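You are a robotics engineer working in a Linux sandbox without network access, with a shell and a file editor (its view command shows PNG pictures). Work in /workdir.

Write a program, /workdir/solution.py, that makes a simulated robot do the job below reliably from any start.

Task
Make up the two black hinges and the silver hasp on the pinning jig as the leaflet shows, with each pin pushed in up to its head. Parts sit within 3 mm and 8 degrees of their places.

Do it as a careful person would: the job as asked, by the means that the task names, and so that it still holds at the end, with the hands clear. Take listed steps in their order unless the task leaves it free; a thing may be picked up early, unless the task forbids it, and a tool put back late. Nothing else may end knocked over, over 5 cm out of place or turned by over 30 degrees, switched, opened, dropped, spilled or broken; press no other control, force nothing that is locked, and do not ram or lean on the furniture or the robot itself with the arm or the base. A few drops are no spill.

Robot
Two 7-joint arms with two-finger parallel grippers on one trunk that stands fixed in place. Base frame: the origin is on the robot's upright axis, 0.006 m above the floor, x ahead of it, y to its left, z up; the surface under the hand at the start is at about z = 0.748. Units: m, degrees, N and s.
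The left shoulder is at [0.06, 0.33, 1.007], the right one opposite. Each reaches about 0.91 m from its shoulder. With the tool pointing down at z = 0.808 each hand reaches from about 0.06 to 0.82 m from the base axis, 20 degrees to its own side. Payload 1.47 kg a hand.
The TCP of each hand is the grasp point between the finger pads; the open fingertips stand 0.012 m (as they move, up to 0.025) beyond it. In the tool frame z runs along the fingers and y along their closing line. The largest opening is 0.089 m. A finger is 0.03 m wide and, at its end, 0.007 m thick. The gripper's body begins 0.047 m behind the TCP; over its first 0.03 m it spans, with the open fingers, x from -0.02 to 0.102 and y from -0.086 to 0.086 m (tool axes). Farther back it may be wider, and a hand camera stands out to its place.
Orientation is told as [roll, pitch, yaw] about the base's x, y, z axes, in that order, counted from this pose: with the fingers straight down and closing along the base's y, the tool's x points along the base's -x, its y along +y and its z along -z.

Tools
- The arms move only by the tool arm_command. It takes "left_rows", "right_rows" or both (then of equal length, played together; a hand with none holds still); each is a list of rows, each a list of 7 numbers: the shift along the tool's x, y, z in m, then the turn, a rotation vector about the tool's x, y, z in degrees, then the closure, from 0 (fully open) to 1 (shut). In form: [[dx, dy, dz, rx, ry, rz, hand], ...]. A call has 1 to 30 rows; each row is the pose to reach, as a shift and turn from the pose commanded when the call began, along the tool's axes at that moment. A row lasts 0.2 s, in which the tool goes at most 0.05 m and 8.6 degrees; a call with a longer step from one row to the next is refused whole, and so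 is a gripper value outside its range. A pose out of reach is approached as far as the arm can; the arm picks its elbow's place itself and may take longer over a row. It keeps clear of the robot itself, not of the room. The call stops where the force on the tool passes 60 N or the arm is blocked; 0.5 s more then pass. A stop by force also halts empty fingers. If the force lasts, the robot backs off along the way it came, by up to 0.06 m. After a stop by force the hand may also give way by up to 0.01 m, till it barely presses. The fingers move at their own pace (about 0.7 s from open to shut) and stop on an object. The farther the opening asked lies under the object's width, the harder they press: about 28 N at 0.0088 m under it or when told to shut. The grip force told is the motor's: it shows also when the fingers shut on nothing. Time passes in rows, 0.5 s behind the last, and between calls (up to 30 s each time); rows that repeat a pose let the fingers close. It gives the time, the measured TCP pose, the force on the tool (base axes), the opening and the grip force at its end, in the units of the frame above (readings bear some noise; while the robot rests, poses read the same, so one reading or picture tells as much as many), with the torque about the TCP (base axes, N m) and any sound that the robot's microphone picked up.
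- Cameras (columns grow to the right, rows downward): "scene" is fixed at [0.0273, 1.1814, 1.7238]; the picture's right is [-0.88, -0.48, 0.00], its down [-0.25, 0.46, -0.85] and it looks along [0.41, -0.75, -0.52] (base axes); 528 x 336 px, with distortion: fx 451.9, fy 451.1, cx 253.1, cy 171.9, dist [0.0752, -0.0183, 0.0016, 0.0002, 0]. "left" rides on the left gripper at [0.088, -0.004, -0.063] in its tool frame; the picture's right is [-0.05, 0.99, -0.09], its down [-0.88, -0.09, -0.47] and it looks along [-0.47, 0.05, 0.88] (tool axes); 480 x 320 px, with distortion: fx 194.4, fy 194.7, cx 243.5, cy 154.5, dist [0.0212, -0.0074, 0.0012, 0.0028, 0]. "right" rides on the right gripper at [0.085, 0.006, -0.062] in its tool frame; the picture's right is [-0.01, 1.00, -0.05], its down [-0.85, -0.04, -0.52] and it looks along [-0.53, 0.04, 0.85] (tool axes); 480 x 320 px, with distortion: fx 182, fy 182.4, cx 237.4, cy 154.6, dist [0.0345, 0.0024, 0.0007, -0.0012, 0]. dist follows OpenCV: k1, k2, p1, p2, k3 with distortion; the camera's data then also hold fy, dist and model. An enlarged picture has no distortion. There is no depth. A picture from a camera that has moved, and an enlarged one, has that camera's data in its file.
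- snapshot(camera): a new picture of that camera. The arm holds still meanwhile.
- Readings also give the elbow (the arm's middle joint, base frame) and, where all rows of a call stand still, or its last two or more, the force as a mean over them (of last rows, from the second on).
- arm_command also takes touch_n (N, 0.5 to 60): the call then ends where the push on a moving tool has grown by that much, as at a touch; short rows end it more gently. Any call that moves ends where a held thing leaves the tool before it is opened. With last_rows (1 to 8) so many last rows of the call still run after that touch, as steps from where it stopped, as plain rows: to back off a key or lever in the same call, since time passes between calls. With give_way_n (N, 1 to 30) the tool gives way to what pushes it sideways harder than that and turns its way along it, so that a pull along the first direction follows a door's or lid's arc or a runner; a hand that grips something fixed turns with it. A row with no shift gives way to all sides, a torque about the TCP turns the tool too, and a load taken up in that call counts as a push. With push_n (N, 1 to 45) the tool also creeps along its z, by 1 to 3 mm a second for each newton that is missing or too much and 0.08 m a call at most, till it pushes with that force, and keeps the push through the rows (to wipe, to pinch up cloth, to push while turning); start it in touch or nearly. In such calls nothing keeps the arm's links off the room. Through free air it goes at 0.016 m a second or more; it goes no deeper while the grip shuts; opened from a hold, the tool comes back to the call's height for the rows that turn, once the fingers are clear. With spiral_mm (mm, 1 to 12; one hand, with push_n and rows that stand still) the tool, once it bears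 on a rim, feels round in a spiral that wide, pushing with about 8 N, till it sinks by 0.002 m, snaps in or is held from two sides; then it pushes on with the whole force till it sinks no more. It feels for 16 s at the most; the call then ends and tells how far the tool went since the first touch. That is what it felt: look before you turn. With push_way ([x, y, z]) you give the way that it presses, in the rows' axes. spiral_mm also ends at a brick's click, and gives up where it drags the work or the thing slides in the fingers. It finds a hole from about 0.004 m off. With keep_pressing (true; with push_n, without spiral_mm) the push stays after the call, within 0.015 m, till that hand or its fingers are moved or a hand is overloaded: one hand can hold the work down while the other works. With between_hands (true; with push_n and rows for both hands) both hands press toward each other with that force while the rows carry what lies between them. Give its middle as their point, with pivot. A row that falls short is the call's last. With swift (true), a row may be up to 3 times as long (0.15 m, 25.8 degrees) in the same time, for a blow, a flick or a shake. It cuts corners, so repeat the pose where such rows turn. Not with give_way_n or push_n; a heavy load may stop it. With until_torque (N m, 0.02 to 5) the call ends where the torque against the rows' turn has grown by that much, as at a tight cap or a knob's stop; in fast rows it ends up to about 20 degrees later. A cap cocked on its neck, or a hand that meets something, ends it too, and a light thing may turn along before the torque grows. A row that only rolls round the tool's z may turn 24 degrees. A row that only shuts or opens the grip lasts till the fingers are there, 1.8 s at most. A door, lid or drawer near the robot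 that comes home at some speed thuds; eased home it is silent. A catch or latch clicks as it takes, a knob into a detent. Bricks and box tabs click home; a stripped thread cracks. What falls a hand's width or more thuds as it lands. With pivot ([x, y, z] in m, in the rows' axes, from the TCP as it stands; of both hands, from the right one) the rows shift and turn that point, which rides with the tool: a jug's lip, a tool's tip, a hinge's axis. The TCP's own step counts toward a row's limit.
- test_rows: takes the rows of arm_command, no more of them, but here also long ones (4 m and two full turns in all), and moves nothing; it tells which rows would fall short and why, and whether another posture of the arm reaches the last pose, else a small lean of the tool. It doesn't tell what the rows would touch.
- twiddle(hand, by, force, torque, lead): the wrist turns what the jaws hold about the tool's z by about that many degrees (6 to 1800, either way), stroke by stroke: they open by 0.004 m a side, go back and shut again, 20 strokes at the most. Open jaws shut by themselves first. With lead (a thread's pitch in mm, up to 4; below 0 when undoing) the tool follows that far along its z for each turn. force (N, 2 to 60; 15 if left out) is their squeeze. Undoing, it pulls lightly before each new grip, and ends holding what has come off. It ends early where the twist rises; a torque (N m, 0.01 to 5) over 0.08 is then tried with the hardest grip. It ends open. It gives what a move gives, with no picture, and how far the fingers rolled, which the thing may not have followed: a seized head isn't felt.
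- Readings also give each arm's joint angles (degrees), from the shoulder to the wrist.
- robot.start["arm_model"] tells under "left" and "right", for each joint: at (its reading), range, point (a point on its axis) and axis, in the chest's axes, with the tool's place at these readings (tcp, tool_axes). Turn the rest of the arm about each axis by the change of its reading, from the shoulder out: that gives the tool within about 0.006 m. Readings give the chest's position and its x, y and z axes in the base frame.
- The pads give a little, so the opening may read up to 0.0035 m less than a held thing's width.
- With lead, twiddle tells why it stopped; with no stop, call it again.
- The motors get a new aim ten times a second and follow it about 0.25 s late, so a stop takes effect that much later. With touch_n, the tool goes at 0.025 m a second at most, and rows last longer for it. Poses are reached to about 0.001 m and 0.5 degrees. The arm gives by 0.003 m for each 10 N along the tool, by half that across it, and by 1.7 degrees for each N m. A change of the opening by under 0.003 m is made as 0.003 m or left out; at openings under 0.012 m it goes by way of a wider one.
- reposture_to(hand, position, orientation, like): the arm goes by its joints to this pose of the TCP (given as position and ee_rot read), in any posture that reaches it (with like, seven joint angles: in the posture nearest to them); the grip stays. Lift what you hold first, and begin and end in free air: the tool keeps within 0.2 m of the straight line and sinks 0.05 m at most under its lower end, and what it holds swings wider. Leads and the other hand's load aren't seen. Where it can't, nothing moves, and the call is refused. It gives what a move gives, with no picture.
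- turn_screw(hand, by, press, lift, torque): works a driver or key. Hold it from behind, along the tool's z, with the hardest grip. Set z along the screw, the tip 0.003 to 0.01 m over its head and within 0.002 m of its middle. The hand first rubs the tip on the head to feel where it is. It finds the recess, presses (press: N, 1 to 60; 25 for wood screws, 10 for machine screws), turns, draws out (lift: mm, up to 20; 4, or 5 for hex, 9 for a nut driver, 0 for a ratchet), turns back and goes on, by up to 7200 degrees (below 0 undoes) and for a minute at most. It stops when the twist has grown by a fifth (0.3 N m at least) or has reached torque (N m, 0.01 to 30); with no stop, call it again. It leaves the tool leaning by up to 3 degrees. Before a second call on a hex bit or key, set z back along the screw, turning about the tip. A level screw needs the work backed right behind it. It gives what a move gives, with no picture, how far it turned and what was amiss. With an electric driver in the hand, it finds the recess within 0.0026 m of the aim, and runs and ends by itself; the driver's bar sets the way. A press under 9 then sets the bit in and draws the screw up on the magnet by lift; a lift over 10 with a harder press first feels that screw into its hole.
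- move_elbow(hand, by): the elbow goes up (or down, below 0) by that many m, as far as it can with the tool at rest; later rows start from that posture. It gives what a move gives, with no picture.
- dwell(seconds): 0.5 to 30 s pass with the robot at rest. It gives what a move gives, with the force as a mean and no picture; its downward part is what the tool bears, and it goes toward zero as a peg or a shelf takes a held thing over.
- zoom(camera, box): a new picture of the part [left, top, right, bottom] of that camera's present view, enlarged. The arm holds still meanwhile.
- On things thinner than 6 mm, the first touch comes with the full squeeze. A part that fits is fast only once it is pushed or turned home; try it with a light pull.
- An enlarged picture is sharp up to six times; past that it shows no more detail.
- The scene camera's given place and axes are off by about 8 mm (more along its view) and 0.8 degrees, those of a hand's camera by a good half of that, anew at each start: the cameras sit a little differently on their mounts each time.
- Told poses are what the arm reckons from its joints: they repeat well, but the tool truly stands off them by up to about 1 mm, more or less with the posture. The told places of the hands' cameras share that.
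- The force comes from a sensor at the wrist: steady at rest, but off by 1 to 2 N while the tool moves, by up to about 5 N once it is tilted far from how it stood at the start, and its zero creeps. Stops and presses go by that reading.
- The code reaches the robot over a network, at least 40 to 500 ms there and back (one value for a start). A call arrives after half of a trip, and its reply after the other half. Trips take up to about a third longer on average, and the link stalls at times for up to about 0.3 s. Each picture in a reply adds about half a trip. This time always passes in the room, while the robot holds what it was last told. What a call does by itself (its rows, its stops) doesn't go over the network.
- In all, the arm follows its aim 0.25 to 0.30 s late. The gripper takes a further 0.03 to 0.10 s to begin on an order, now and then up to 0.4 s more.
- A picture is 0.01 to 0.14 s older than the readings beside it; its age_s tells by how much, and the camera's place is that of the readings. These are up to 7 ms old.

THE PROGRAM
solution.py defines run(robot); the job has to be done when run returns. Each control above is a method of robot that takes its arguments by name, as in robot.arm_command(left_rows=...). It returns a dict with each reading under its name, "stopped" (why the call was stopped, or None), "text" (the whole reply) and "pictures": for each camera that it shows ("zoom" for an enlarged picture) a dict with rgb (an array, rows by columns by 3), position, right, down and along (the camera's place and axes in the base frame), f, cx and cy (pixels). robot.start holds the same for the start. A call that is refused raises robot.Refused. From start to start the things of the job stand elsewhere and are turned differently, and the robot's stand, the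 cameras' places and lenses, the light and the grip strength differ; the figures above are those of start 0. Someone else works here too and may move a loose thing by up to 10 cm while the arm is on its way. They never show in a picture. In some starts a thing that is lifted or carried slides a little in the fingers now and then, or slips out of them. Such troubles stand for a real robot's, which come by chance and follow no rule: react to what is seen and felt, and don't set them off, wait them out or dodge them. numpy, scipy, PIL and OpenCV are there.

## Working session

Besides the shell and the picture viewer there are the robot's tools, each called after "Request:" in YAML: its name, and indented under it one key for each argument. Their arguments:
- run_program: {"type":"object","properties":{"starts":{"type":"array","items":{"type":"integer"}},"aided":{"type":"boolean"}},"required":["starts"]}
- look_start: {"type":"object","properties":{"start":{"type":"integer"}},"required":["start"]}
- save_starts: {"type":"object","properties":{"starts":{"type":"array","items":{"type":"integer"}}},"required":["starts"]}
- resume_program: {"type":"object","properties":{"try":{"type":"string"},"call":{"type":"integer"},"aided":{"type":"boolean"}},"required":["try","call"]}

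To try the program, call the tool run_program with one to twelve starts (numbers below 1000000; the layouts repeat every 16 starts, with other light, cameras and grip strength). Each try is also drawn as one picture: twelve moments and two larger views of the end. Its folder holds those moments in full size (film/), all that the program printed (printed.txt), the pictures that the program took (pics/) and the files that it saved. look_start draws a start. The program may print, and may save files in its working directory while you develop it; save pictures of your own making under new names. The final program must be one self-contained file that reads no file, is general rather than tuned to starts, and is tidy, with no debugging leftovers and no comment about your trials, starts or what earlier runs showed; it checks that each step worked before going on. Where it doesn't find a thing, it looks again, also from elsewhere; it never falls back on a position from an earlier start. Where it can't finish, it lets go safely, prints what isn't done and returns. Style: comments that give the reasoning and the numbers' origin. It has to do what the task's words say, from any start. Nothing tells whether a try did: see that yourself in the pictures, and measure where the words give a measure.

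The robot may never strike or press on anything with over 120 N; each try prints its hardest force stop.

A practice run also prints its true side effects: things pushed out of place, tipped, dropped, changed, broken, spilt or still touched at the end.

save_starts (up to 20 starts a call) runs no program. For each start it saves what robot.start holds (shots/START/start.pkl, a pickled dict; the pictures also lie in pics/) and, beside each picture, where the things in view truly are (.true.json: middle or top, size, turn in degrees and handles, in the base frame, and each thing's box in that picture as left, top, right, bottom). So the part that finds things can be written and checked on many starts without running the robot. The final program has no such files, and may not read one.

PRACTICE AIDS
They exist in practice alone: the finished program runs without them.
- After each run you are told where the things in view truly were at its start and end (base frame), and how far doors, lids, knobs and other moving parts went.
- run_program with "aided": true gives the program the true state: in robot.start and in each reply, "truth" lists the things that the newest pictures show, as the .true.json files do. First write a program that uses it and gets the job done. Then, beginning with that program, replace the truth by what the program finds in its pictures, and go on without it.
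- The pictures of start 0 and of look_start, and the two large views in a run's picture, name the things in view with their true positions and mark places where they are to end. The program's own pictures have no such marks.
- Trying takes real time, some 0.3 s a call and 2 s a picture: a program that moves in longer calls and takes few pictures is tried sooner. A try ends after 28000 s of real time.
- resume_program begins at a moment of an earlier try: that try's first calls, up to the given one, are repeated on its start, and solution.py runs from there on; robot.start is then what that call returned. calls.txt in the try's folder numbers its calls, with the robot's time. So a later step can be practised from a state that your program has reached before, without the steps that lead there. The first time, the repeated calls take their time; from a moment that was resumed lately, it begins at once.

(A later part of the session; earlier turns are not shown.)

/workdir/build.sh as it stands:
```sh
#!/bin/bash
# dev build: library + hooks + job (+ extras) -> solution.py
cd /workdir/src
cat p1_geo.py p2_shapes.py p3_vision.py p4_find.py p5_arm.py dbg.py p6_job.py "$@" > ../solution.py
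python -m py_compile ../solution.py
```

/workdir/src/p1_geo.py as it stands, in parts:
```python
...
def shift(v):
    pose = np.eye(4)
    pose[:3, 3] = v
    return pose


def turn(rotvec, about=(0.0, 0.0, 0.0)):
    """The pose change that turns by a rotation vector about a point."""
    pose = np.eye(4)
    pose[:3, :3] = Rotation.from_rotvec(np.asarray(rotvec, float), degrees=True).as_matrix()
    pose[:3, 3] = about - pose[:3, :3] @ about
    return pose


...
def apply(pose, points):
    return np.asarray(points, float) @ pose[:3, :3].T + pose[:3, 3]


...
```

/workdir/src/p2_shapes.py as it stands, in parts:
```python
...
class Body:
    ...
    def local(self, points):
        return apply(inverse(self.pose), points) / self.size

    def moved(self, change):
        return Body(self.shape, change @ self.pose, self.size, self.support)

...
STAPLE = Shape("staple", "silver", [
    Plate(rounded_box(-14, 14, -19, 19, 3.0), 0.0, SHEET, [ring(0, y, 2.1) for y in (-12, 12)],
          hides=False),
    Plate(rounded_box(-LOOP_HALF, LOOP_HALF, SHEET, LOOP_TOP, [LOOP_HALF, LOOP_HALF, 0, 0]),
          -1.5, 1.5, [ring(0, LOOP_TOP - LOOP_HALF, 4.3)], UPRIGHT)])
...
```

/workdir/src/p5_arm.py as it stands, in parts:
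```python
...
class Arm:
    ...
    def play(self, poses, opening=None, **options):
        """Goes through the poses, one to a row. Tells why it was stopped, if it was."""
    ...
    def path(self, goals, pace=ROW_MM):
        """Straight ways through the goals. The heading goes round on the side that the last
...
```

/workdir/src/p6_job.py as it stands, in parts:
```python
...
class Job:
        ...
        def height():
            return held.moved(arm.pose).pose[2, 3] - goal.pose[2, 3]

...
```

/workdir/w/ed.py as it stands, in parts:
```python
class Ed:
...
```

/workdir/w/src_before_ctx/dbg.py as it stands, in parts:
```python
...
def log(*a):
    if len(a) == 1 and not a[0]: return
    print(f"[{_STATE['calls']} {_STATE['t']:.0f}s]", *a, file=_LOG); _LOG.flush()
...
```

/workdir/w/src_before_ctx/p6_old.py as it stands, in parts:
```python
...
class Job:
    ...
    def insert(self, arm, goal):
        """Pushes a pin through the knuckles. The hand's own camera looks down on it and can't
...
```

```bash
cd /workdir && cat src/p5_arm.py src/p0_head.py src/p7_run.py src/dev_run.py; cat w/sum.sh w/drops.sh w/f.sh
```

```text
# ---------------------------------------------------------------------------------------------
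# The arms.
# ---------------------------------------------------------------------------------------------

# From the arm's model: where the wrist lies, counted from the TCP, and the two long links.
WRIST_BACK, WRIST_ASIDE, UPPER_ARM, FOREARM = 247.0, 76.0, 298.0, 351.0
ROW_MM, ROW_DEGREES, MOST_ROWS = 40.0, 8.0, 30   # a little under the limits of arm_command
TOUCH = 2.5                                      # N; the reading is off by up to 2 N in motion


class Trouble(Exception):
    """A step didn't work; it may be tried again."""


class Missed(Trouble):
    """The fingers couldn't take a part in this way; another way may do."""


def hand_pose(heading, lean, place=(0.0, 0.0, 0.0)):
    """The tool with its camera towards the heading and its fingers leaning that way."""
    return shift(place) @ turn(heading * Z) @ turn(180 * X) @ turn(lean * Y)


def lean_and_heading(pose):
    lean = swing(-Z, pose[:3, 2])
    return lean, bearing((turn(-lean) @ pose)[:3, 0])


def angles_of(pose):
    """Roll, pitch and yaw as the robot tells them."""
    return Rotation.from_matrix((pose @ turn(180 * Y))[:3, :3]).as_euler("xyz", degrees=True)


class Arm:
    def __init__(self, robot, name):
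        self.robot, self.name, self.side = robot, name, 1 if name == "left" else -1
        start = robot.start
        self.shoulder = 1000 * np.add(start["chest position"], start["arm_model"][name]["point"][0])
        self.read(start)
        self.aim, self.asked = self.pose, self.opening   # what the arm and fingers were last told
        self.load, self.width = None, 0.0                # the body held, in the tool's frame
        self.lens = start["pictures"][name]
        camera = shift(1000 * np.asarray(self.lens["position"]))
        axes = np.column_stack([self.lens[key] for key in ("right", "down", "along")])
        camera[:3, :3] = Rotation.from_matrix(axes).as_matrix()
        self.mount = inverse(self.pose) @ camera

    def read(self, reply):
        def reading(what):
            return np.asarray(reply[f"{self.name}_{what}"], float)

        rotvec = Rotation.from_euler("xyz", reading("ee_rot"), degrees=True).as_rotvec(degrees=True)
        self.pose = shift(1000 * reading("position")) @ turn(rotvec) @ turn(180 * Y)
        self.force, self.joints = reading("force"), reading("joint angles")
        self.opening, self.elbow = 1000 * float(reading("width")), 1000 * reading("elbow")
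        self.stopped = reply["stopped"]

    @property
    def place(self):
        return self.pose[:3, 3]

    @property
    def holds(self):
        return self.opening > 0.35 * self.width   # a pin's shank is 0.42 of its head

    @property
    def twisted(self):
        """Whether the elbow has wandered far off the top, or the wrist has flipped over."""
        return abs(self.joints[2]) > 60 or abs(self.joints[4]) > 70

    def check_grip(self):
        """The opening shrinks by 7 percent when a knuckle rolls, and by more as it slips out."""
        if self.opening < 0.955 * self.width:
            raise Trouble(f"the {self.load.shape.name} isn't held squarely")

    def wrist_for(self, pose):
        """The way from the shoulder to the wrist, and the last joint's degrees off its middle."""
        axis = pose[:3, 2]
        out = pose[:3, 3] - WRIST_BACK * axis - self.shoulder
        aside = unit(out - (out @ axis) * axis)
        return out - WRIST_ASIDE * aside, norm(swing(aside, pose[:3, 0]))

    def elbow_for(self, pose):
        """Where the elbow is if it stays on top. It goes behind the shoulder as the arm folds."""
        wrist = self.wrist_for(pose)[0]
        way, stretch = unit(wrist), norm(wrist)
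        along = (UPPER_ARM ** 2 + stretch ** 2 - FOREARM ** 2) / (2 * stretch)
        above = np.sqrt(max(UPPER_ARM ** 2 - along ** 2, 0.0))
        return self.shoulder + along * way + above * unit(Z - way[2] * way)

    def slack(self, pose):
        """How easily the pose is reached: the least of the arm's spare length, its distance from
        being folded up, and twice the last joint's spare degrees. Below 0 it isn't."""
        wrist, roll = self.wrist_for(pose)
        return min(UPPER_ARM + FOREARM - 8 - norm(wrist), norm(wrist) - 170, 2 * (165 - roll))

    def play(self, poses, opening=None, **options):
        """Goes through the poses, one to a row. Tells why it was stopped, if it was."""
        if opening is not None:
            self.asked = opening
        closure = float(np.clip(1 - self.asked / FULL_OPENING, 0, 1))
        for first in range(0, len(poses), MOST_ROWS):
            steps = [inverse(self.aim) @ pose for pose in poses[first:first + MOST_ROWS]]
            rows = [[*(step[:3, 3] / 1000).tolist(), *turn_between(np.eye(4), step).tolist(),
                     closure] for step in steps]
            self.read(self.robot.arm_command(**{f"{self.name}_rows": rows}, **options))
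            self.aim = poses[first + len(steps) - 1]
            give = 4.0 + 0.8 * norm(self.force)   # more than the arm bends under this force
            if self.stopped or norm(self.place - self.aim[:3, 3]) > give:
                self.aim = self.pose
            if self.stopped:
                break
        return self.stopped

    def path(self, goals, pace=ROW_MM):
        """Straight ways through the goals. The heading goes round on the side that the last
        joint allows: the camera never points back at the shoulder."""
        poses, start = [], self.aim
        lean, heading = lean_and_heading(start)
        free = bearing(self.place - self.shoulder) + self.side * self.joints[6]
        heading = free + wrap(heading - free)
        for goal in goals:
            new_lean, new_heading = lean_and_heading(goal)
            swivel = wrap(new_heading - heading)
            if abs(swivel) > 20:
                outward = bearing(goal[:3, 3] - self.shoulder)
                swivel = outward + wrap(new_heading - outward) - heading
            way = goal[:3, 3] - start[:3, 3]
            degrees = abs(swivel) + norm(new_lean - lean)
            count = max(1, int(np.ceil(max(norm(way) / pace, degrees / ROW_DEGREES))))
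            for part in np.arange(1, count + 1) / count:
                poses.append(shift(start[:3, 3] + part * way)
                             @ turn(lean + part * (new_lean - lean))
                             @ hand_pose(heading + part * swivel, 0.0))
            start, lean, heading = goal, new_lean, heading + swivel
        return poses

    def go(self, *goals, opening=None, pace=ROW_MM):
        """Moves through free air."""
        stopped = self.play(self.path(goals, pace) + [goals[-1]], opening)
        if stopped:
            raise Trouble(f"the {self.name} arm was stopped: {stopped}")
        if norm(self.place - goals[-1][:3, 3]) > 8 or norm(turn_between(self.pose, goals[-1])) > 4:
            raise Trouble(f"the {self.name} arm fell short")

    def set_opening(self, opening):
        self.play([self.aim] * 2, opening)

    def settle(self, goal):
        """Goes to a pose as exactly as the arm can, which is to about half a millimetre. After a
        stop, the pose that the rows count from isn't known that well: a larger miss lies there."""
        for _ in range(4):
            self.go(goal, pace=10.0)
            miss, twist = self.place - goal[:3, 3], turn_between(goal, self.pose)
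            if norm(miss) < 0.65 and norm(twist) < 0.35:
                break
            self.aim = shift(0.6 * miss) @ turn(0.6 * twist, goal[:3, 3]) @ goal

    def rest_at(self, goal):
        """Goes down to the goal, or till it bears on something there. The arm moves in steps of a
        millimetre, so it aims lower until it is told that it is there."""
        rest = self.force[2]
        for lower in np.arange(0.0, 1.3, 0.3):
            self.play([shift(-lower * Z) @ goal] * 3)
            if self.place[2] < goal[2, 3] + 0.2 or self.force[2] > rest + 1.0:
                break

    def feel(self, way, force=TOUCH, pace=1.0):
        """Moves by the way, a pace to a row, until something pushes back. Tells if it did."""
        count = max(2, int(np.ceil(norm(way) / pace)))
        poses = [shift(way * (i + 1) / count) @ self.aim for i in range(count)]
        return bool(self.play(poses, touch_n=float(force)))

    def pushing(self, start, way, offset=(0.0, 0.0, 0.0)):
        """Pushes from the start along a level way, and yields distance and force step by step.

        The outstretched arm bends downwards by about 0.3 mm for each N of such a push, so each
        step also aims back at the line. Once in touch, the line moves over by the offset, and it
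        gives a little to what pushes it sideways. A step of 1 mm adds about 1.5 N; with a part
        in the fingers they are kept small, since a jerk would break the grip.
        """
        rest, step, moved, given = self.force, 2.0, np.zeros(3), np.zeros(3)
        gone, push = (self.place - start[:3, 3]) @ way, 0.0
        for _ in range(90):
            on_line = shift(gone * way + moved + given) @ start
            change = (shift(step * way + 0.8 * (on_line[:3, 3] - self.place))
                      @ turn(0.5 * turn_between(self.pose, on_line), self.aim[:3, 3]))
            if self.play([change @ self.aim] * 2):
                return
            gone, before = (self.place - start[:3, 3]) @ way, push
            push = (rest - self.force) @ way
            log('   push %.1f %.1f N' % (gone, push), self.place - start[:3, 3] - gone * way, self.force - rest + push * way, self.opening)
            yield gone, push
            if push > 1.5:
                moved += np.clip(offset - moved, -2.5, 2.5)
                given = np.clip(given + 0.1 * (self.force - rest + push * way), -1.5, 1.5)
                step = 0.8 if self.load else 2.5 if abs(push - before) < 1.0 else 1.5

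    def relax(self):
        self.play([self.pose] * 2)

    def back_off(self, way, pace=8.0):
        self.go(shift(way) @ self.aim, pace=pace)

    def reposture(self, pose, wrist_too=True):
        """Goes to a pose in free air with the elbow on top: the first joint points the arm at
        the wrist, and the third is untwisted."""
        outward = bearing(pose[:3, 3] - WRIST_BACK * pose[:3, 2] - self.shoulder)
        like = [-self.side * outward, self.joints[1], 0.0, *self.joints[3:]]
        if wrist_too:
            roll = self.side * wrap(lean_and_heading(pose)[1] - outward)
            like[1:] = [0.0, 0.0, 115.0, 0.0, 50.0, roll]
        self.read(self.robot.reposture_to(hand=self.name, position=(pose[:3, 3] / 1000).tolist(),
                                          orientation=angles_of(pose).tolist(),
                                          like=[float(angle) for angle in like]))
        self.aim = self.pose

    def viewpoint(self, point, heading, lean, distance):
        """The pose from which the camera has the point a little above its picture's middle,
        where the fingers don't hide it."""
        pose, sight = hand_pose(heading, lean), unit(np.array([0, -0.2, 1]))
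        return shift(point - apply(pose @ self.mount, distance * sight)) @ pose

    def photograph(self, points):
        """An enlarged picture that just holds the points."""
        seen = apply(inverse(self.pose @ self.mount), points)
        pixels = self.lens["f"] * seen[:, :2] / np.maximum(seen[:, 2:], 10.0)
        whole = np.array(self.lens["rgb"].shape[1::-1], float)
        pixels = np.clip(pixels + [self.lens["cx"], self.lens["cy"]], 0, whole)
        half = whole / 2 * np.clip((np.ptp(pixels, axis=0) / whole).max(), 1 / 6, 1)
        middle = np.clip((pixels.min(0) + pixels.max(0)) / 2, half, whole - half)
        box = [int(round(v)) for v in (*(middle - half), *(middle + half))]
        data = self.robot.zoom(camera=self.name, box=box)["pictures"]["zoom"]
        return Picture(data, self.pose, self.mount, self.opening)


def around(points, margin):
    """The points, moved out by the margin to all four sides."""
    sides = margin * np.array([X, -X, Y, -Y])
    return (np.reshape(points, (-1, 1, 3)) + sides).reshape(-1, 3)


"""Makes up two black hinges and a silver hasp on the pinning jig, in the leaflet's order.

The hands' cameras find the jig and the parts by fitting their known shapes to the edges in the
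pictures; a touch on the jig gives its height and the size of the kit. Each part is pinched, looked
at again over the jig and lowered into its place. Each pin is started with the fingers round its
head and pushed home with a fingertip. Every step ends with a look at the result, and a part that
has been moved, has slid or has fallen is sought and taken again.
"""
def run(robot):
    job = Job(robot)
    why = job.work()
    job.withdraw()
    if why:
        undone = [goal.shape for goal in job.to_do] or [shape for shape, _ in STEPS]
        print(f"Not finished, because {why}.",
              f"Still to be put in place: {', '.join(shape.name for shape in undone)}.")
    else:
        print("Both hinges and the hasp are made up, with each pin in up to its head.")


def run(robot):
    robot = _Spy(robot)
    try:
        if '_RESUME' in globals():
            job = _STATE['job'] = _restore(robot, _RESUME); _STATE['calls'] = _CALLS
        else:
            job = _STATE['job'] = Job(robot)
        if '_experiment' in globals(): _experiment(job)
        else:
            log('RESULT', job.work())
            job.withdraw()
        log('DONE')
    except Exception:
        log(traceback.format_exc())
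    dump()
#!/bin/bash
# sum.sh RUNNO : short digest of each try's log
for d in /workdir/runs/$1_start*; do echo "== $(basename $d) steps $(grep -c STEP $d/log.txt) stages $(grep -c STAGE $d/log.txt) tucks $(grep -c TUCK $d/log.txt) gaps $(grep -o 'gap [-0-9.]*' $d/log.txt | cut -c5- | tr '\n' ' ') $(grep RESULT $d/log.txt)"
grep -E "${2:-TROUBLE|SLID|TOUCHED|Error|ELBOW right|LAYFLAT|CLEAR}" $d/log.txt | sed -E 's/; the commanded pose.*//; s/ [0-9]+s\]/]/; s/  +/ /g; s/the (left|right) arm was stopped: //' | cut -c1-${4:-130} | head -${3:-12}; done
#!/bin/bash
for d in /workdir/runs/$1_start*; do echo "== $(basename $d) $(grep RESULT $d/log.txt)"
grep -E "DROPPED|TROUBLE|RESCUE|MISSED|Error|UNWATCHED" $d/log.txt | grep -v "on purpose" | sed -E 's/; the commanded pose.*//; s/ [0-9]+s\]/]/; s/  +/ /g; s/the (left|right) arm was stopped: //; s/DROPPED ([a-z]+ ?[a-z]*).*/D:\1/; s/RESCUE [a-z]+ ([0-9]+).*\) ([0-9]+)\.[-0-9e]* ([0-9]+)\..*/R(w\1 \2>\3)/; s/TROUBLE the/T:/; s/TROUBLE stopped in row.*left the tool/T:slip/' | cut -c1-70 | tr '\n' ' '; echo; done
#!/bin/bash
# f.sh RUNDIR from to [width] [keep-push]
awk -v a=$2 -v b=$3 '{n=substr($1,2)+0; if(n>=a&&n<=b)print}' /workdir/runs/$1/log.txt | grep -v "  jig\|${5:- push }" | sed -E 's/  +/ /g; s/np.float64//g; s/array//g; s/; the commanded.*//' | cut -c1-${4:-170}
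```

```bash
cd /workdir && cat w/seats.py | head -40; grep -h "seat" runs/037_start64/log.txt | sed -E 's/  +/ /g' | cut -c1-110 | head -40; cat w/ed.py; cat src/dbg.py | head -90
```

```text
import re,sys,glob,numpy as np,collections
N=collections.defaultdict(list); G=[]; PL=collections.defaultdict(list)
def vs(l): return [np.array(v.split(),float) for v in re.findall(r'\[([-0-9. e]+)\]',l)]
for d in sorted(sum((glob.glob(f'/workdir/runs/{r}_start*') for r in sys.argv[1:]),[])):
    cur=[];gap=None
    for l in open(d+'/log.txt'):
        if 'STEP' in l: name=' '.join(l.split()[4:-1])
        if ' seat ' in l: cur.append(vs(l)[0])
        if ' gap ' in l: gap=float(l.split()[3])
        if ' placed ' in l:
            if cur:
                N[name].append(len(cur))
                if len(cur)>1: print(d[-7:],l.split()[0],name,*[c.round(1) for c in cur])
                cur=[]
            if gap is not None and gap<3 and 'outer' in l: G.append(gap+vs(l)[-2][1]); gap=None
            if name in l and name!='pin': PL[name].append(np.r_[vs(l)[-2],vs(l)[-1][2],float(re.search(r'sup (\S+)',l)[1])])
for k,v in N.items(): print(k,collections.Counter(v), np.mean(PL[k],0).round(2), np.std(PL[k],0).round(2), 'minsup',np.min(PL[k],0)[-1])
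print('gap to knuckle',np.mean(G).round(2),np.std(G).round(2),np.min(G).round(2),np.max(G).round(2))
[109 171s] seat [-0.36 -0.04 0.16] [0.5 0. 0.5]
[141 214s] seat [ 0.54 0.15 -0.35] [0.7 0.4 0.2]
[172 256s] seat [0.65 0.34 0.5 ] [ 0.6 -0.4 0.2]
[309 421s] seat [-0.43 0.44 -0.41] [ 0.4 -0.7 0.3]
[342 464s] seat [0.63 0.38 4.04] [-0.5 -0.6 -0.9]
[344 469s] seat [0.62 0.52 3.95] [-0.2 -0.6 -0.9]
[346 475s] seat [ 0.57 0.15 -0.25] [ 0. -0.2 0.4]
[513 698s] seat [-0.37 0.44 -0.07] [ 0. -0.3 0.7]
[547 746s] seat [0.07 0.41 0.04] [-0.5 -0.2 0.7]
class Ed:
    def __init__(s,p): s.p='/workdir/src/'+p; s.s=open(s.p).read()
    def __call__(s,a,b):
        assert s.s.count(a)==1,(s.s.count(a),a)
        s.s=s.s.replace(a,b); open(s.p,'w').write(s.s)
# ---- development hooks (not part of the final program) ----
import pickle, sys, time, traceback
np.set_printoptions(suppress=True, linewidth=200, precision=2)
_LOG = open('log.txt', 'w'); _SHOTS = []; _STATE = dict(calls=0, truth=None, data=None, t=0)
def log(*a):
    if len(a) == 1 and not a[0]: return
    print(f"[{_STATE['calls']} {_STATE['t']:.0f}s]", *a, file=_LOG); _LOG.flush()
class _Spy:
    def __init__(s, robot): s._r = robot; s.start = robot.start; s.Refused = robot.Refused
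    def __getattr__(s, name):
        f = getattr(s._r, name)
        def call(**kw):
            r = f(**kw); _STATE['calls'] += 1; _STATE['t'] = r.get('t', _STATE['t']); _STATE['reply'] = r
            if name in ('zoom', 'snapshot'): _STATE['truth'] = r.get('truth'); _STATE['data'] = list(r['pictures'].values())[0]
            elif 'chest axes' in r['text']:
                extra = [l for l in r['text'].split('chest axes')[1].split('\n')[1:] if l and 'changed by as much' not in l and 'so far' not in l]
                if extra: log('   TEXT', ' | '.join(extra)[:300])
            _watch(r)
            return r
        return call
_photo = Arm.photograph
def _photograph(self, points, tag=None):
    pic = _photo(self, points); pic.index = len(_SHOTS)
    _SHOTS.append(dict(_STATE['data'], tag=tag or sys._getframe(1).f_code.co_name, hand=self.name, tool=self.pose, mount=self.mount, opening=self.opening, q=self.joints, truth=_STATE['truth'], call=_STATE['calls'], fits=[]))
    return pic
Arm.photograph = _photograph
def dump(): pickle.dump(_SHOTS, open('shots.pkl', 'wb'))
_NAMES = {OUTER: 'outer hinge leaf', INNER: 'inner hinge leaf', HASP: 'outer hasp leaf', STRAP: 'slotted hasp strap', STAPLE: 'trunk staple', PIN: 'long hinge pin'}
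def _b(b):
    s = '%s %s yaw %.1f tilt %.1f sup %.2f' % (b.shape.name, b.middle.round(1), bearing(b.pose[:3, 0]), norm(swing(Z, b.pose[:3, 2])), b.support)
    T = [t for t in _STATE['truth'] or [] if t['name'] == _NAMES.get(b.shape)]
    if T:
        t = min(T, key=lambda t: norm(1000 * np.array(t['centre']) - b.middle))
        if norm(1000 * np.array(t['centre']) - b.middle) < 30: s += ' | err %s yaw %s tilt %s' % ((b.middle - 1000 * np.array(t['centre'])).round(1), t.get('yaw'), t.get('tilt'))
    return s
_fit = fit
def fit(body, pictures, others=(), **kw):
    b = _fit(body, pictures, others, **kw)
    for p in pictures:
        if hasattr(p, 'index') and _SHOTS[p.index]['tag'] != 'survey':
            _SHOTS[p.index]['fits'].append((b.shape.name + (str(len(b.shape.pieces)) if b.shape.name == 'jig' else ''), b.pose, b.size, b.support, [(o.shape.name, o.pose, o.size) for o in others], p.camera))
    return b

def _watch(r):
    job = _STATE.get('job')
    if not job or job.jig is None or 'left_elbow' not in r: return
    for arm in job.arms:
        u = job.outward(arm, 1000 * np.array(r[arm.name + '_elbow'])) - max(job.span[arm], job.outward(arm, arm.shoulder))
        if u > max(15, _STATE.get(arm.name, 0) + 3): _STATE[arm.name] = u; log('   ELBOW', arm.name, '%.0f' % u, r[arm.name + '_joint angles'])
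        if arm.load and r.get('truth'):
            a = Arm.__new__(Arm); a.name = arm.name; a.read(r); b = arm.load.moved(a.pose)
            T = [t for t in r['truth'] if t['name'] == _NAMES[b.shape]]
            if not T: continue
            t = min(T, key=lambda t: norm(1000 * np.array(t['centre']) - b.middle)); p = apply(inverse(a.pose), 1000 * np.array(t['centre']))
            last = _STATE.get('inhand'); _STATE['inhand'] = p
            if last is not None and norm(p - last) > 2.2: log('   SLID', b.shape.name, (a.pose[:3, :3] @ (p - last)) @ b.pose[:3, :3], 'tilt', t['tilt'], 'dyaw %.0f' % wrap(t['yaw'] - bearing(b.pose[:3, 0])), 'h %.0f' % (b.middle[2] - job.table), 'open', round(a.opening, 1))
    if not any(arm.load for arm in job.arms): _STATE['inhand'] = None


import io, base64, zlib
_SH = {s.name: s for s in [*_NAMES, JIG]}; _SAVED = {}
def _save(job):
    class P(pickle.Pickler):
        def persistent_id(s, o):
            if isinstance(o, Shape): return o.name
            if isinstance(o, _Spy): return 'robot'
            if isinstance(o, type) and o.__name__ in ('Job', 'Arm', 'Body'): return 'class ' + o.__name__
            if isinstance(o, np.ndarray) and o.size > 100000: return 'rgb'
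    f = io.BytesIO(); P(f).dump(job); _SAVED[_STATE['calls']] = base64.b64encode(zlib.compress(f.getvalue())).decode()
    pickle.dump(_SAVED, open('states.pkl', 'wb'))
def _restore(robot, text):
    class U(pickle.Unpickler):
        def persistent_load(s, i): return robot if i == 'robot' else np.zeros((320, 480, 3)) if i == 'rgb' else globals()[i[6:]] if i.startswith('class ') else _SH[i]
    return U(io.BytesIO(zlib.decompress(base64.b64decode(text)))).load()

_go = Arm.go
def _logged_go(self, *goals, **kw):
    before = self.pose, self.joints
    try: _go(self, *goals, **kw)
    except Trouble as e:
        if 'short' in str(e):
            log('   SHORT from', before[0][:3, 3], lean_and_heading(before[0]), before[1], 'to', goals[-1][:3, 3], lean_and_heading(goals[-1]), 'got', self.place, lean_and_heading(self.pose), self.joints, 'slack', self.slack(goals[-1]))
            log('   SHORT text', ' | '.join(l for l in _STATE['reply']['text'].split('\n') if not l.startswith(('left_', 'right_', 'chest', 't:')))[:500])
        raise
Arm.go = _logged_go
```

```bash
cd /workdir && python - <<'E'
import sys; sys.path.insert(0,'w')
from ed import Ed
e=Ed('p6_job.py')
e("""        press = 2.2 if goal.shape is STAPLE else 0.7   # 3 N to the mm; more would pry a leaf loose
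""","""        bears = arm.force[2] + (5.0 if goal.shape is STAPLE else 1.0)   # more pries a leaf loose
""")
e("""            log('   seat', goal.local(held.moved(arm.pose).pose[:3, 3]), arm.force)
            if height() < 1.2 or not arm.holds:
                break
            pressed = shift(-press * Z) @ arm.aim
            arm.play([shift(apply(turn(angle * Z), radius * X)) @ pressed
                      for angle in range(0, 400, 30)] + [shift(0.7 * Z) @ pressed])
""","""            log('   felt', height(), arm.force, bears)
            for _ in range(12):   # a passing jolt ends that move too; only a lasting force counts
                if height() > 1.2 and arm.force[2] < bears:
                    arm.play([shift(-0.6 * Z) @ arm.aim] * 3)
            log('   seat', goal.local(held.moved(arm.pose).pose[:3, 3]), arm.force)
            if height() < 1.2 or not arm.holds:
                break
            arm.play([shift(apply(turn(angle * Z), radius * X)) @ arm.aim
                      for angle in range(0, 400, 30)] + [shift(0.7 * Z) @ arm.aim])
""")
E
./build.sh dev_run.py
```

```text
(no output)
```

Request:
run_program:
  starts: [70,71,72,73,74]

```text
start 70: the program ran to its end; ended at 932 s after 618 calls; force stops 0; side effects: none; picture: runs/040_start70/film.png
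truly, at the start (base frame, m): outer hinge leaf middle [0.641, 0.228, 0.748], turned -146.0 degrees; inner hinge leaf middle [0.583, -0.262, 0.748], turned -87.0 degrees; long hinge pin middle [0.557, -0.014, 0.749], turned -58.0 degrees; outer hinge leaf middle [0.578, 0.185, 0.748], turned -146.0 degrees; inner hinge leaf middle [0.587, -0.34, 0.748], turned -87.0 degrees; long hinge pin middle [0.576, -0.045, 0.749], turned -58.0 degrees; outer hasp leaf middle [0.705, 0.27, 0.748], turned -146.0 degrees; slotted hasp strap middle [0.593, -0.443, 0.748], turned -87.0 degrees; long hinge pin middle [0.596, -0.077, 0.749], turned -58.0 degrees; trunk staple middle [0.512, -0.315, 0.735], turned 134.0 degrees; outer leaf board middle [0.643, 0.229, 0.733], turned -146.0 degrees; pin board middle [0.592, -0.068, 0.737], turned -58.0 degrees; inner leaf board middle [0.588, -0.362, 0.733], turned -87.0 degrees; large thumb nut middle [0.633, 0.424, 0.739], turned -107.0 degrees
truly, at the end (base frame, m): outer hinge leaf middle [0.726, -0.066, 0.757], turned -96.0 degrees; inner hinge leaf middle [0.735, 0.004, 0.757], turned -100.0 degrees; long hinge pin middle [0.718, -0.082, 0.757], turned -97.0 degrees; outer hinge leaf middle [0.74, 0.037, 0.757], turned -96.0 degrees; inner hinge leaf middle [0.721, -0.099, 0.757], turned -100.0 degrees; long hinge pin middle [0.732, 0.021, 0.757], turned -96.0 degrees; outer hasp leaf middle [0.712, -0.17, 0.757], turned -96.0 degrees; slotted hasp strap middle [0.703, -0.225, 0.757], turned -100.0 degrees; long hinge pin middle [0.704, -0.185, 0.757], turned -96.0 degrees; trunk staple middle [0.7, -0.248, 0.76], turned 82.0 degrees; inner leaf board middle [0.588, -0.362, 0.733], turned -87.0 degrees; outer leaf board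 middle [0.643, 0.228, 0.733], turned -146.0 degrees; large thumb nut middle [0.633, 0.424, 0.739], turned -107.0 degrees; large thumb nut middle [0.648, 0.472, 0.739], turned -107.0 degrees; back stop middle [0.71, 0.477, 0.747], turned -107.0 degrees; plate board middle [0.71, 0.477, 0.733], turned -107.0 degrees

start 71: the program ran to its end; ended at 932 s after 666 calls; force stops 0; side effects: none; picture: runs/040_start71/film.png
truly, at the start (base frame, m): outer hinge leaf middle [0.599, 0.161, 0.772], turned -100.0 degrees; inner hinge leaf middle [0.674, -0.295, 0.773], turned -65.0 degrees; long hinge pin middle [0.576, -0.068, 0.771], turned -97.0 degrees; outer hinge leaf middle [0.582, 0.071, 0.772], turned -100.0 degrees; inner hinge leaf middle [0.713, -0.38, 0.773], turned -65.0 degrees; long hinge pin middle [0.571, -0.106, 0.771], turned -97.0 degrees; outer hasp leaf middle [0.616, 0.252, 0.772], turned -100.0 degrees; slotted hasp strap middle [0.765, -0.493, 0.773], turned -65.0 degrees; long hinge pin middle [0.567, -0.144, 0.771], turned -97.0 degrees; trunk staple middle [0.458, 0.096, 0.757], turned -154.0 degrees; outer leaf board middle [0.599, 0.163, 0.755], turned -100.0 degrees; pin board middle [0.57, -0.134, 0.758], turned -97.0 degrees
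truly, at the end (base frame, m): outer hinge leaf middle [0.735, -0.046, 0.783], turned -86.0 degrees; inner hinge leaf middle [0.736, -0.084, 0.783], turned -90.0 degrees; long hinge pin middle [0.734, -0.184, 0.782], turned -87.0 degrees; outer hinge leaf middle [0.731, 0.073, 0.783], turned -86.0 degrees; inner hinge leaf middle [0.732, 0.035, 0.783], turned -90.0 degrees; long hinge pin middle [0.729, -0.065, 0.783], turned -86.0 degrees; outer hasp leaf middle [0.739, -0.165, 0.783], turned -86.0 degrees; slotted hasp strap middle [0.741, -0.229, 0.783], turned -89.0 degrees; long hinge pin middle [0.725, 0.054, 0.783], turned -87.0 degrees; trunk staple middle [0.742, -0.256, 0.786], turned 92.0 degrees; inner leaf board middle [0.724, -0.404, 0.755], turned -65.0 degrees; pin board middle [0.57, -0.134, 0.758], turned -97.0 degrees; outer leaf board middle [0.599, 0.163, 0.755], turned -100.0 degrees; large thumb nut middle [0.562, 0.571, 0.761], turned -133.0 degrees; guide plate middle [0.714, 0.539, 0.771], turned 47.0 degrees; back stop middle [0.664, 0.585, 0.77], turned -133.0 degrees

start 72: the program ran to its end; ended at 957 s after 617 calls; force stops 0; side effects: none; picture: runs/040_start72/film.png
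truly, at the start (base frame, m): outer hinge leaf middle [0.544, -0.02, 0.853], turned -77.0 degrees; inner hinge leaf middle [0.616, -0.278, 0.853], turned -65.0 degrees; long hinge pin middle [0.708, 0.322, 0.852], turned -97.0 degrees; outer hinge leaf middle [0.565, -0.108, 0.853], turned -77.0 degrees; inner hinge leaf middle [0.651, -0.352, 0.853], turned -65.0 degrees; long hinge pin middle [0.703, 0.28, 0.852], turned -97.0 degrees; outer hasp leaf middle [0.524, 0.068, 0.853], turned -77.0 degrees; slotted hasp strap middle [0.698, -0.451, 0.853], turned -65.0 degrees; long hinge pin middle [0.698, 0.239, 0.852], turned -97.0 degrees; trunk staple middle [0.696, -0.173, 0.836], turned 84.0 degrees; spacer sleeve middle [0.65, 0.626, 0.845], turned -52.0 degrees; large thumb nut middle [0.685, 0.583, 0.841], turned -52.0 degrees; back stop middle [0.721, 0.644, 0.85], turned -52.0 degrees; inner leaf board middle [0.661, -0.374, 0.835], turned -65.0 degrees
truly, at the end (base frame, m): outer hinge leaf middle [0.774, 0.128, 0.861], turned -90.0 degrees; inner hinge leaf middle [0.772, 0.092, 0.861], turned -94.0 degrees; long hinge pin middle [0.767, 0.11, 0.861], turned -91.0 degrees; outer hinge leaf middle [0.77, 0.014, 0.861], turned -90.0 degrees; inner hinge leaf middle [0.768, -0.022, 0.861], turned -95.0 degrees; long hinge pin middle [0.763, -0.004, 0.861], turned -91.0 degrees; outer hasp leaf middle [0.765, -0.101, 0.861], turned -90.0 degrees; slotted hasp strap middle [0.762, -0.163, 0.861], turned -94.0 degrees; long hinge pin middle [0.759, -0.119, 0.861], turned -90.0 degrees; trunk staple middle [0.761, -0.188, 0.864], turned 88.0 degrees; inner leaf board middle [0.661, -0.374, 0.835], turned -65.0 degrees; pin board middle [0.701, 0.25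, 0.838], turned -97.0 degrees; large thumb nut middle [0.721, 0.538, 0.841], turned -52.0 degrees; large thumb nut middle [0.685, 0.583, 0.841], turned -52.0 degrees; spacer sleeve middle [0.65, 0.626, 0.845], turned -52.0 degrees; outer leaf board middle [0.544, -0.018, 0.835], turned -77.0 degrees

start 73: the program ran to its end; ended at 1021 s after 680 calls; force stops 0; side effects: none; picture: runs/040_start73/film.png
truly, at the start (base frame, m): outer hinge leaf middle [0.722, -0.293, 0.769], turned -102.0 degrees; inner hinge leaf middle [0.648, 0.45, 0.769], turned -101.0 degrees; long hinge pin middle [0.683, 0.07, 0.767], turned -104.0 degrees; outer hinge leaf middle [0.702, -0.384, 0.769], turned -102.0 degrees; inner hinge leaf middle [0.631, 0.357, 0.769], turned -101.0 degrees; long hinge pin middle [0.673, 0.03, 0.767], turned -104.0 degrees; outer hasp leaf middle [0.741, -0.203, 0.769], turned -102.0 degrees; slotted hasp strap middle [0.607, 0.235, 0.769], turned -101.0 degrees; long hinge pin middle [0.663, -0.009, 0.767], turned -104.0 degrees; trunk staple middle [0.661, -0.081, 0.763], turned -148.0 degrees; inner leaf board middle [0.626, 0.331, 0.75], turned -101.0 degrees; outer leaf board middle [0.722, -0.291, 0.75], turned -102.0 degrees
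truly, at the end (base frame, m): outer hinge leaf middle [0.792, 0.088, 0.779], turned -78.0 degrees; inner hinge leaf middle [0.799, 0.049, 0.779], turned -80.0 degrees; long hinge pin middle [0.766, 0.191, 0.779], turned -78.0 degrees; outer hinge leaf middle [0.769, 0.213, 0.779], turned -78.0 degrees; inner hinge leaf middle [0.776, 0.173, 0.779], turned -80.0 degrees; long hinge pin middle [0.789, 0.068, 0.779], turned -78.0 degrees; outer hasp leaf middle [0.816, -0.036, 0.779], turned -78.0 degrees; slotted hasp strap middle [0.827, -0.104, 0.779], turned -81.0 degrees; long hinge pin middle [0.813, -0.057, 0.779], turned -78.0 degrees; trunk staple middle [0.832, -0.131, 0.783], turned -79.0 degrees; inner leaf board middle [0.626, 0.331, 0.75], turned -101.0 degrees; large thumb nut middle [0.571, 0.569, 0.756], turned -63.0 degrees; outer leaf board middle [0.722, -0.291, 0.75], turned -102.0 degrees; large thumb nut middle [0.544, 0.62, 0.756], turned -63.0 degrees; back stop middle [0.592, 0.673, 0.765], turned -63.0 degrees; spacer sleeve middle [0.519, 0.67, 0.759], turned -63.0 degrees

start 74: the program ran to its end; ended at 662 s after 449 calls; force stops 0; side effects: none; picture: runs/040_start74/film.png
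truly, at the start (base frame, m): outer hinge leaf middle [0.616, -0.228, 0.872], turned -81.0 degrees; inner hinge leaf middle [0.626, 0.46, 0.874], turned -126.0 degrees; long hinge pin middle [0.595, 0.124, 0.869], turned -76.0 degrees; outer hinge leaf middle [0.631, -0.321, 0.872], turned -81.0 degrees; inner hinge leaf middle [0.574, 0.388, 0.874], turned -126.0 degrees; long hinge pin middle [0.604, 0.087, 0.869], turned -76.0 degrees; outer hasp leaf middle [0.6, -0.134, 0.872], turned -81.0 degrees; slotted hasp strap middle [0.506, 0.293, 0.874], turned -126.0 degrees; long hinge pin middle [0.613, 0.049, 0.869], turned -76.0 degrees; trunk staple middle [0.47, 0.052, 0.857], turned 75.0 degrees; outer leaf board middle [0.615, -0.226, 0.855], turned -81.0 degrees; pin board middle [0.612, 0.059, 0.857], turned -76.0 degrees; inner leaf board middle [0.56, 0.368, 0.856], turned -126.0 degrees
truly, at the end (base frame, m): outer hinge leaf middle [0.721, 0.217, 0.885], turned -83.0 degrees; inner hinge leaf middle [0.626, 0.46, 0.874], turned -126.0 degrees; long hinge pin middle [0.595, 0.124, 0.869], turned -76.0 degrees; outer hinge leaf middle [0.631, -0.321, 0.872], turned -81.0 degrees; inner hinge leaf middle [0.464, 0.151, 0.849], turned -104.0 degrees; long hinge pin middle [0.604, 0.087, 0.869], turned -76.0 degrees; outer hasp leaf middle [0.6, -0.134, 0.872], turned -81.0 degrees; slotted hasp strap middle [0.506, 0.293, 0.874], turned -126.0 degrees; long hinge pin middle [0.613, 0.049, 0.869], turned -76.0 degrees; trunk staple middle [0.751, -0.092, 0.885], turned 96.0 degrees; inner leaf board middle [0.56, 0.368, 0.856], turned -126.0 degrees; outer leaf board middle [0.615, -0.226, 0.855], turned -81.0 degrees; pin board middle [0.612,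 0.059, 0.857], turned -76.0 degrees; large thumb nut middle [0.473, 0.728, 0.862], turned -105.0 degrees; guide plate middle [0.625, 0.772, 0.871], turned 75.0 degrees
```

```bash
cd /workdir && w/sum.sh 040 "TROUBLE|Error|RESCUE|MISSED|DRAG|CLEAR" 14; python w/seats.py 040
```

```text
== 040_start70 steps 10 stages 1 tucks 0 gaps 33.63 -0.04 34.91 -0.27 33.54 -0.42  [616 928s] RESULT None
== 040_start71 steps 12 stages 2 tucks 1 gaps 39.58 -0.14 38.48 -0.43 24.89 -0.24  [664 928s] RESULT None
[463] TROUBLE stopped in row 4 (left hand): the held thing left the tool
[491] TROUBLE stopped in row 6 (left hand): the held thing left the tool
== 040_start72 steps 10 stages 1 tucks 1 gaps 36.78 -0.11 36.71 -0.05 37.60 -0.25  [615 952s] RESULT None
== 040_start73 steps 11 stages 3 tucks 1 gaps 28.51 -0.56 27.80 -0.25 41.96 -0.40  [678 1016s] RESULT None
[84] TROUBLE the staple doesn't sit in its place
== 040_start74 steps 11 stages 1 tucks 1 gaps  [445 656s] RESULT the left arm was stopped: stopped in row 4 (left hand): the held thing left the tool; the commanded pose is now the measured one
[121] TROUBLE stopped in row 8 (left hand): the held thing left the tool
[182] TROUBLE stopped in row 4 (left hand): the held thing left the tool
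[227] TROUBLE the inner hinge leaf doesn't go down into its place
[278] TROUBLE the inner hinge leaf doesn't go down into its place
[304] TROUBLE stopped in row 4 (left hand): the held thing left the tool
[348] TROUBLE the inner hinge leaf doesn't go down into its place
[383] TROUBLE the picture doesn't show the jig as it should be
[413] TROUBLE the picture doesn't show the jig as it should be
[445] TROUBLE stopped in row 4 (left hand): the held thing left the tool
start74 [166 outer hinge leaf [0.5 0.2 4.3] [0.1 0.6 0.5]
staple Counter({1: 5}) [0.12 0.22 0.59 0.07 0.85] [0.24 0.28 0.77 0.13 0.02] minsup 0.83
outer hinge leaf Counter({1: 8, 2: 1}) [-0.3   0.27 -0.06 -0.05  0.91] [0.3  0.12 0.04 0.17 0.04] minsup 0.8
inner hinge leaf Counter({1: 8}) [ 0.37  0.21  0.07 -0.04  0.9 ] [0.41 0.12 0.04 0.14 0.03] minsup 0.85
outer hasp leaf Counter({1: 4}) [-0.33  0.34  0.07 -0.15  0.77] [0.2  0.12 0.07 0.11 0.03] minsup 0.71
hasp strap Counter({1: 4}) [-0.03  0.02 -0.07  0.06  0.96] [0.15 0.22 0.02 0.18 0.01] minsup 0.95
gap to knuckle 0.67 0.29 0.14 1.16
```

View /workdir/runs/040_start74/film.png

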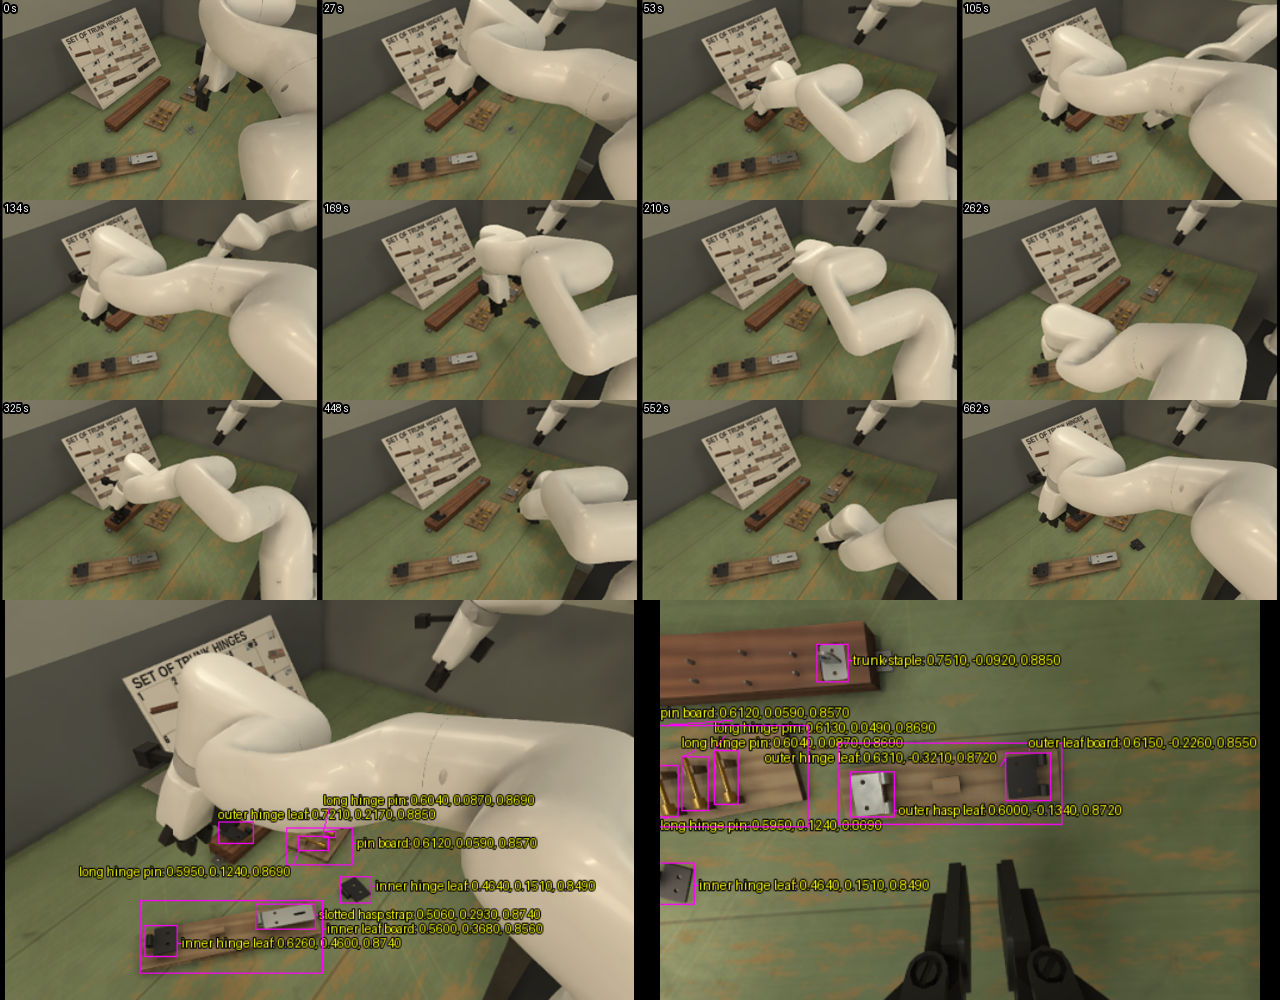

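```bash
cd /workdir && w/f.sh 040_start74 100 280 190 | grep -v "  part\| at left\| at right"
```

```text
[101 157s] put down [0.1 0.09 1.12] [0. 0. 0.1]
[103 160s] carry 20.629575706684168 left (([ 0.27, 25. , -0. ]), (-179.9659123972396))
[109 173s] look outer hinge leaf [427.2 -43.4 849.5] yaw 89.7 tilt 0.3 sup 0.96
[111 175s] look outer hinge leaf [427.1 -43.7 849.6] yaw 89.8 tilt 0.3 sup 0.92
[117 182s] grip miss [0.13 0.1 0.12] [-0.6 0.7 2.3]
[118 184s] gripped 11.5 11.437978463191877 [0. 0.6 1. ] 28.2
[121 189s] TEXT stopped in row 8 (left hand): the held thing left the tool
[121 189s] TROUBLE the left arm was stopped: stopped in row 8 (left hand): the held thing left the tool
[121 189s] STEP 1 outer hinge leaf None
[129 199s] found outer hinge leaf [488.4 2.6 849.7] yaw 124.8 tilt 0.0 sup 0.95
[129 199s] part outer hinge leaf [488.4 2.6 849.7] yaw 124.8 tilt 0.0 sup 0.95
[129 199s] carry 17.596383063287018 left (([-14.26, 20.54, 0. ]), (-145.22814795773866))
[135 211s] look outer hinge leaf [489.3 3.4 849.7] yaw 124.7 tilt 0.0 sup 0.92
[137 213s] look outer hinge leaf [489.4 3.3 849.5] yaw 124.7 tilt 0.0 sup 0.89
[142 219s] grip miss [0.19 0.52 0.37] [-0.3 0.2 2.2]
[143 221s] gripped 11.5 11.437978464001782 [0. 0.5 0.6] 27.9
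[148 230s] held outer hinge leaf [713. 225.3 900.8] yaw -83.5 tilt 0.3 sup 0.95 slid [ 0.35 -0.24 -0.03] [ 0. 0. -0.16] 11.5
[150 232s] held outer hinge leaf [713.5 226.4 892.5] yaw -83.5 tilt 0.0 sup 0.94 slid [-0.01 -0.03 -0.04] [-0. -0. -0.] 11.5
[152 235s] felt 4.7125215204328015 [-0.5 -0.1 -0.9] -0.10000000000000009
[154 237s] seat [0.53 0.2 4.33] [-1.4 -0.3 0.4]
[156 242s] felt 4.342207629594668 [-0.6 -0.2 -1.1] -0.10000000000000009
[162 249s] seat [0.13 0.56 0.54] [-0.4 -0.1 -1.3]
[166 253s] placed outer hinge leaf [713.5 226.3 881.8] yaw -83.4 tilt 0.0 sup 0.91 [ 0.03 0.31 -0.09] [-0. -0. -0.15]
[166 253s] STEP 2 inner hinge leaf None
[171 258s] found inner hinge leaf [574.9 388.2 874.4] yaw -125.2 tilt 0.0 sup 0.98 inner hinge leaf [625.8 460.3 875.6] yaw -125.3 tilt 0.0 sup 0.94
[171 258s] part inner hinge leaf [574.9 388.2 874.4] yaw -125.2 tilt 0.0 sup 0.98
[171 258s] carry 20.491487284920275 left (([-14.4 , -20.43, 0. ]), (-35.178328304633226))
[174 263s] look inner hinge leaf [574.4 387.8 874.4] yaw -125.6 tilt 0.0 sup 0.97
[176 265s] look inner hinge leaf [574.3 388.1 873.9] yaw -125.5 tilt 0.0 sup 0.99
[180 270s] grip miss [-0.49 -0.07 0.75] [ 0. -0.1 2.2]
[181 272s] gripped 11.5 11.437978463978506 [-0.1 0. 3.1] 27.7
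[182 273s] TEXT stopped in row 4 (left hand): the held thing left the tool
[182 273s] TROUBLE the left arm was stopped: stopped in row 4 (left hand): the held thing left the tool
[182 273s] STEP 2 inner hinge leaf None
[190 282s] found inner hinge leaf [574.6 387.7 874.7] yaw -126.2 tilt 0.0 sup 0.98 inner hinge leaf [626. 460.4 875.4] yaw -125.4 tilt 0.0 sup 0.92
[190 282s] part inner hinge leaf [574.6 387.7 874.7] yaw -126.2 tilt 0.0 sup 0.98
[190 282s] carry 20.33063302296288 left (([-14.78, -20.17, 0. ]), (-36.23448960991554))
[192 287s] look inner hinge leaf [574.4 387.4 874.4] yaw -126.5 tilt 0.0 sup 0.97
[194 289s] look inner hinge leaf [574.2 387.8 874.6] yaw -126.6 tilt 0.0 sup 0.98
[200 296s] grip miss [-0.2 0.46 0.67] [-0.5 0.2 1.8]
[201 297s] gripped 11.5 11.437978463018482 [-0.7 0. 3. ] 27.1
[206 304s] held inner hinge leaf [715.3 189.7 898.2] yaw -83.0 tilt 2.0 sup 0.82 slid [-0.49 -1.31 -2.35] [ 1.92 -0.45 0.21] 11.5
[211 308s] SLID? inner hinge leaf [717. 190.1 892.5] yaw -83.3 tilt 0.1 sup 0.79 inner hinge leaf [717. 190.1 892.6] yaw -83.3 tilt 0.1 sup 0.80
[211 308s] held inner hinge leaf [717. 190.1 892.5] yaw -83.3 tilt 0.1 sup 0.79 slid [0.02 0. 0. ] [-0. -0. -0.01] 11.5
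[216 314s] felt 9.86381554371303 [-0.5 0.2 -0.1] 0.0
[217 315s] seat [0.04 1.03 9.73] [-0.3 0.2 1.2]
[219 320s] felt 9.763815543712894 [-0.1 0.5 -0.1] 0.0
[220 321s] seat [-0.03 0.44 9.73] [-0.2 0.4 1.3]
[222 326s] felt 9.791869477289083 [ 0.2 -0.2 -0.1] 0.0
[224 329s] seat [-0.22 0.32 9.75] [0.1 0.1 1.5]
[226 333s] felt 9.791869477289083 [-0.4 -0.3 0.4] 0.0
[226 333s] seat [-0.1 0.45 9.76] [-0.4 -0.3 0.4]
[227 337s] TROUBLE the inner hinge leaf doesn't go down into its place
[227 337s] STEP 2 inner hinge leaf None
[232 347s] put down [ 0.53 -1.38 1.17] [-0.8 0.1 -0.4]
[240 357s] found inner hinge leaf [428.8 144.3 849.7] yaw -120.4 tilt 0.0 sup 0.86
[240 357s] part inner hinge leaf [428.8 144.3 849.7] yaw -120.4 tilt 0.0 sup 0.86
[240 357s] carry 18.343759151140656 left (([-17.73, -30.18, 0. ]), (-30.432069449544112))
[245 366s] look inner hinge leaf [429.6 146.1 849.7] yaw -120.5 tilt 0.0 sup 0.99
[247 368s] look inner hinge leaf [429.5 146.1 849.5] yaw -120.6 tilt 0.0 sup 0.99
[253 375s] grip miss [ 0.45 -0.72 0.72] [-0.5 0.1 2.8]
[254 376s] gripped 11.5 11.437978465542336 [-1.2 -0.2 3.8] 28.0
[259 384s] held inner hinge leaf [718.2 189.5 901.4] yaw -83.6 tilt 0.2 sup 0.90 slid [ 0.75 0.94 -0.08] [ 0. -0. -0.24] 11.5
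[263 387s] held inner hinge leaf [716. 194.8 892.1] yaw -82.4 tilt 0.4 sup 0.89 slid [ 0.03 -0.01 -0.1 ] [-0. -0. -0.06] 11.5
[265 388s] held inner hinge leaf [717.7 185.2 893.2] yaw -83.2 tilt 0.1 sup 0.90 slid [ 0.02 -0.04 -0.07] [0. 0. 0.05] 11.5
[267 389s] held inner hinge leaf [717.4 190. 892.4] yaw -83.2 tilt 0.1 sup 0.89 slid [ 0.01 0. -0.06] [-0. 0. -0.02] 11.5
[269 392s] felt 10.25063189308014 [-0.5 -0.2 -0.4] -0.3999999999999999
[271 394s] seat [ 0.18 0.47 10.02] [-0.1 -0.3 1.2]
[273 399s] felt 9.854622828911943 [-0.1 -0.2 0.4] -0.3999999999999999
[273 399s] seat [ 0.28 -0.35 9.82] [-0.1 -0.2 0.4]
[275 404s] felt 9.956391055288577 [-0.6 0.1 0.7] -0.3999999999999999
[275 404s] seat [ 0.07 -0.41 9.92] [-0.6 0.1 0.7]
[277 409s] felt 9.755472449619106 [-0.7 0.4 0. ] -0.3999999999999999
[277 409s] seat [ 0.68 -0.79 9.72] [-0.7 0.4 0. ]
[278 413s] TROUBLE the inner hinge leaf doesn't go down into its place
[278 413s] STEP 2 inner hinge leaf None
```

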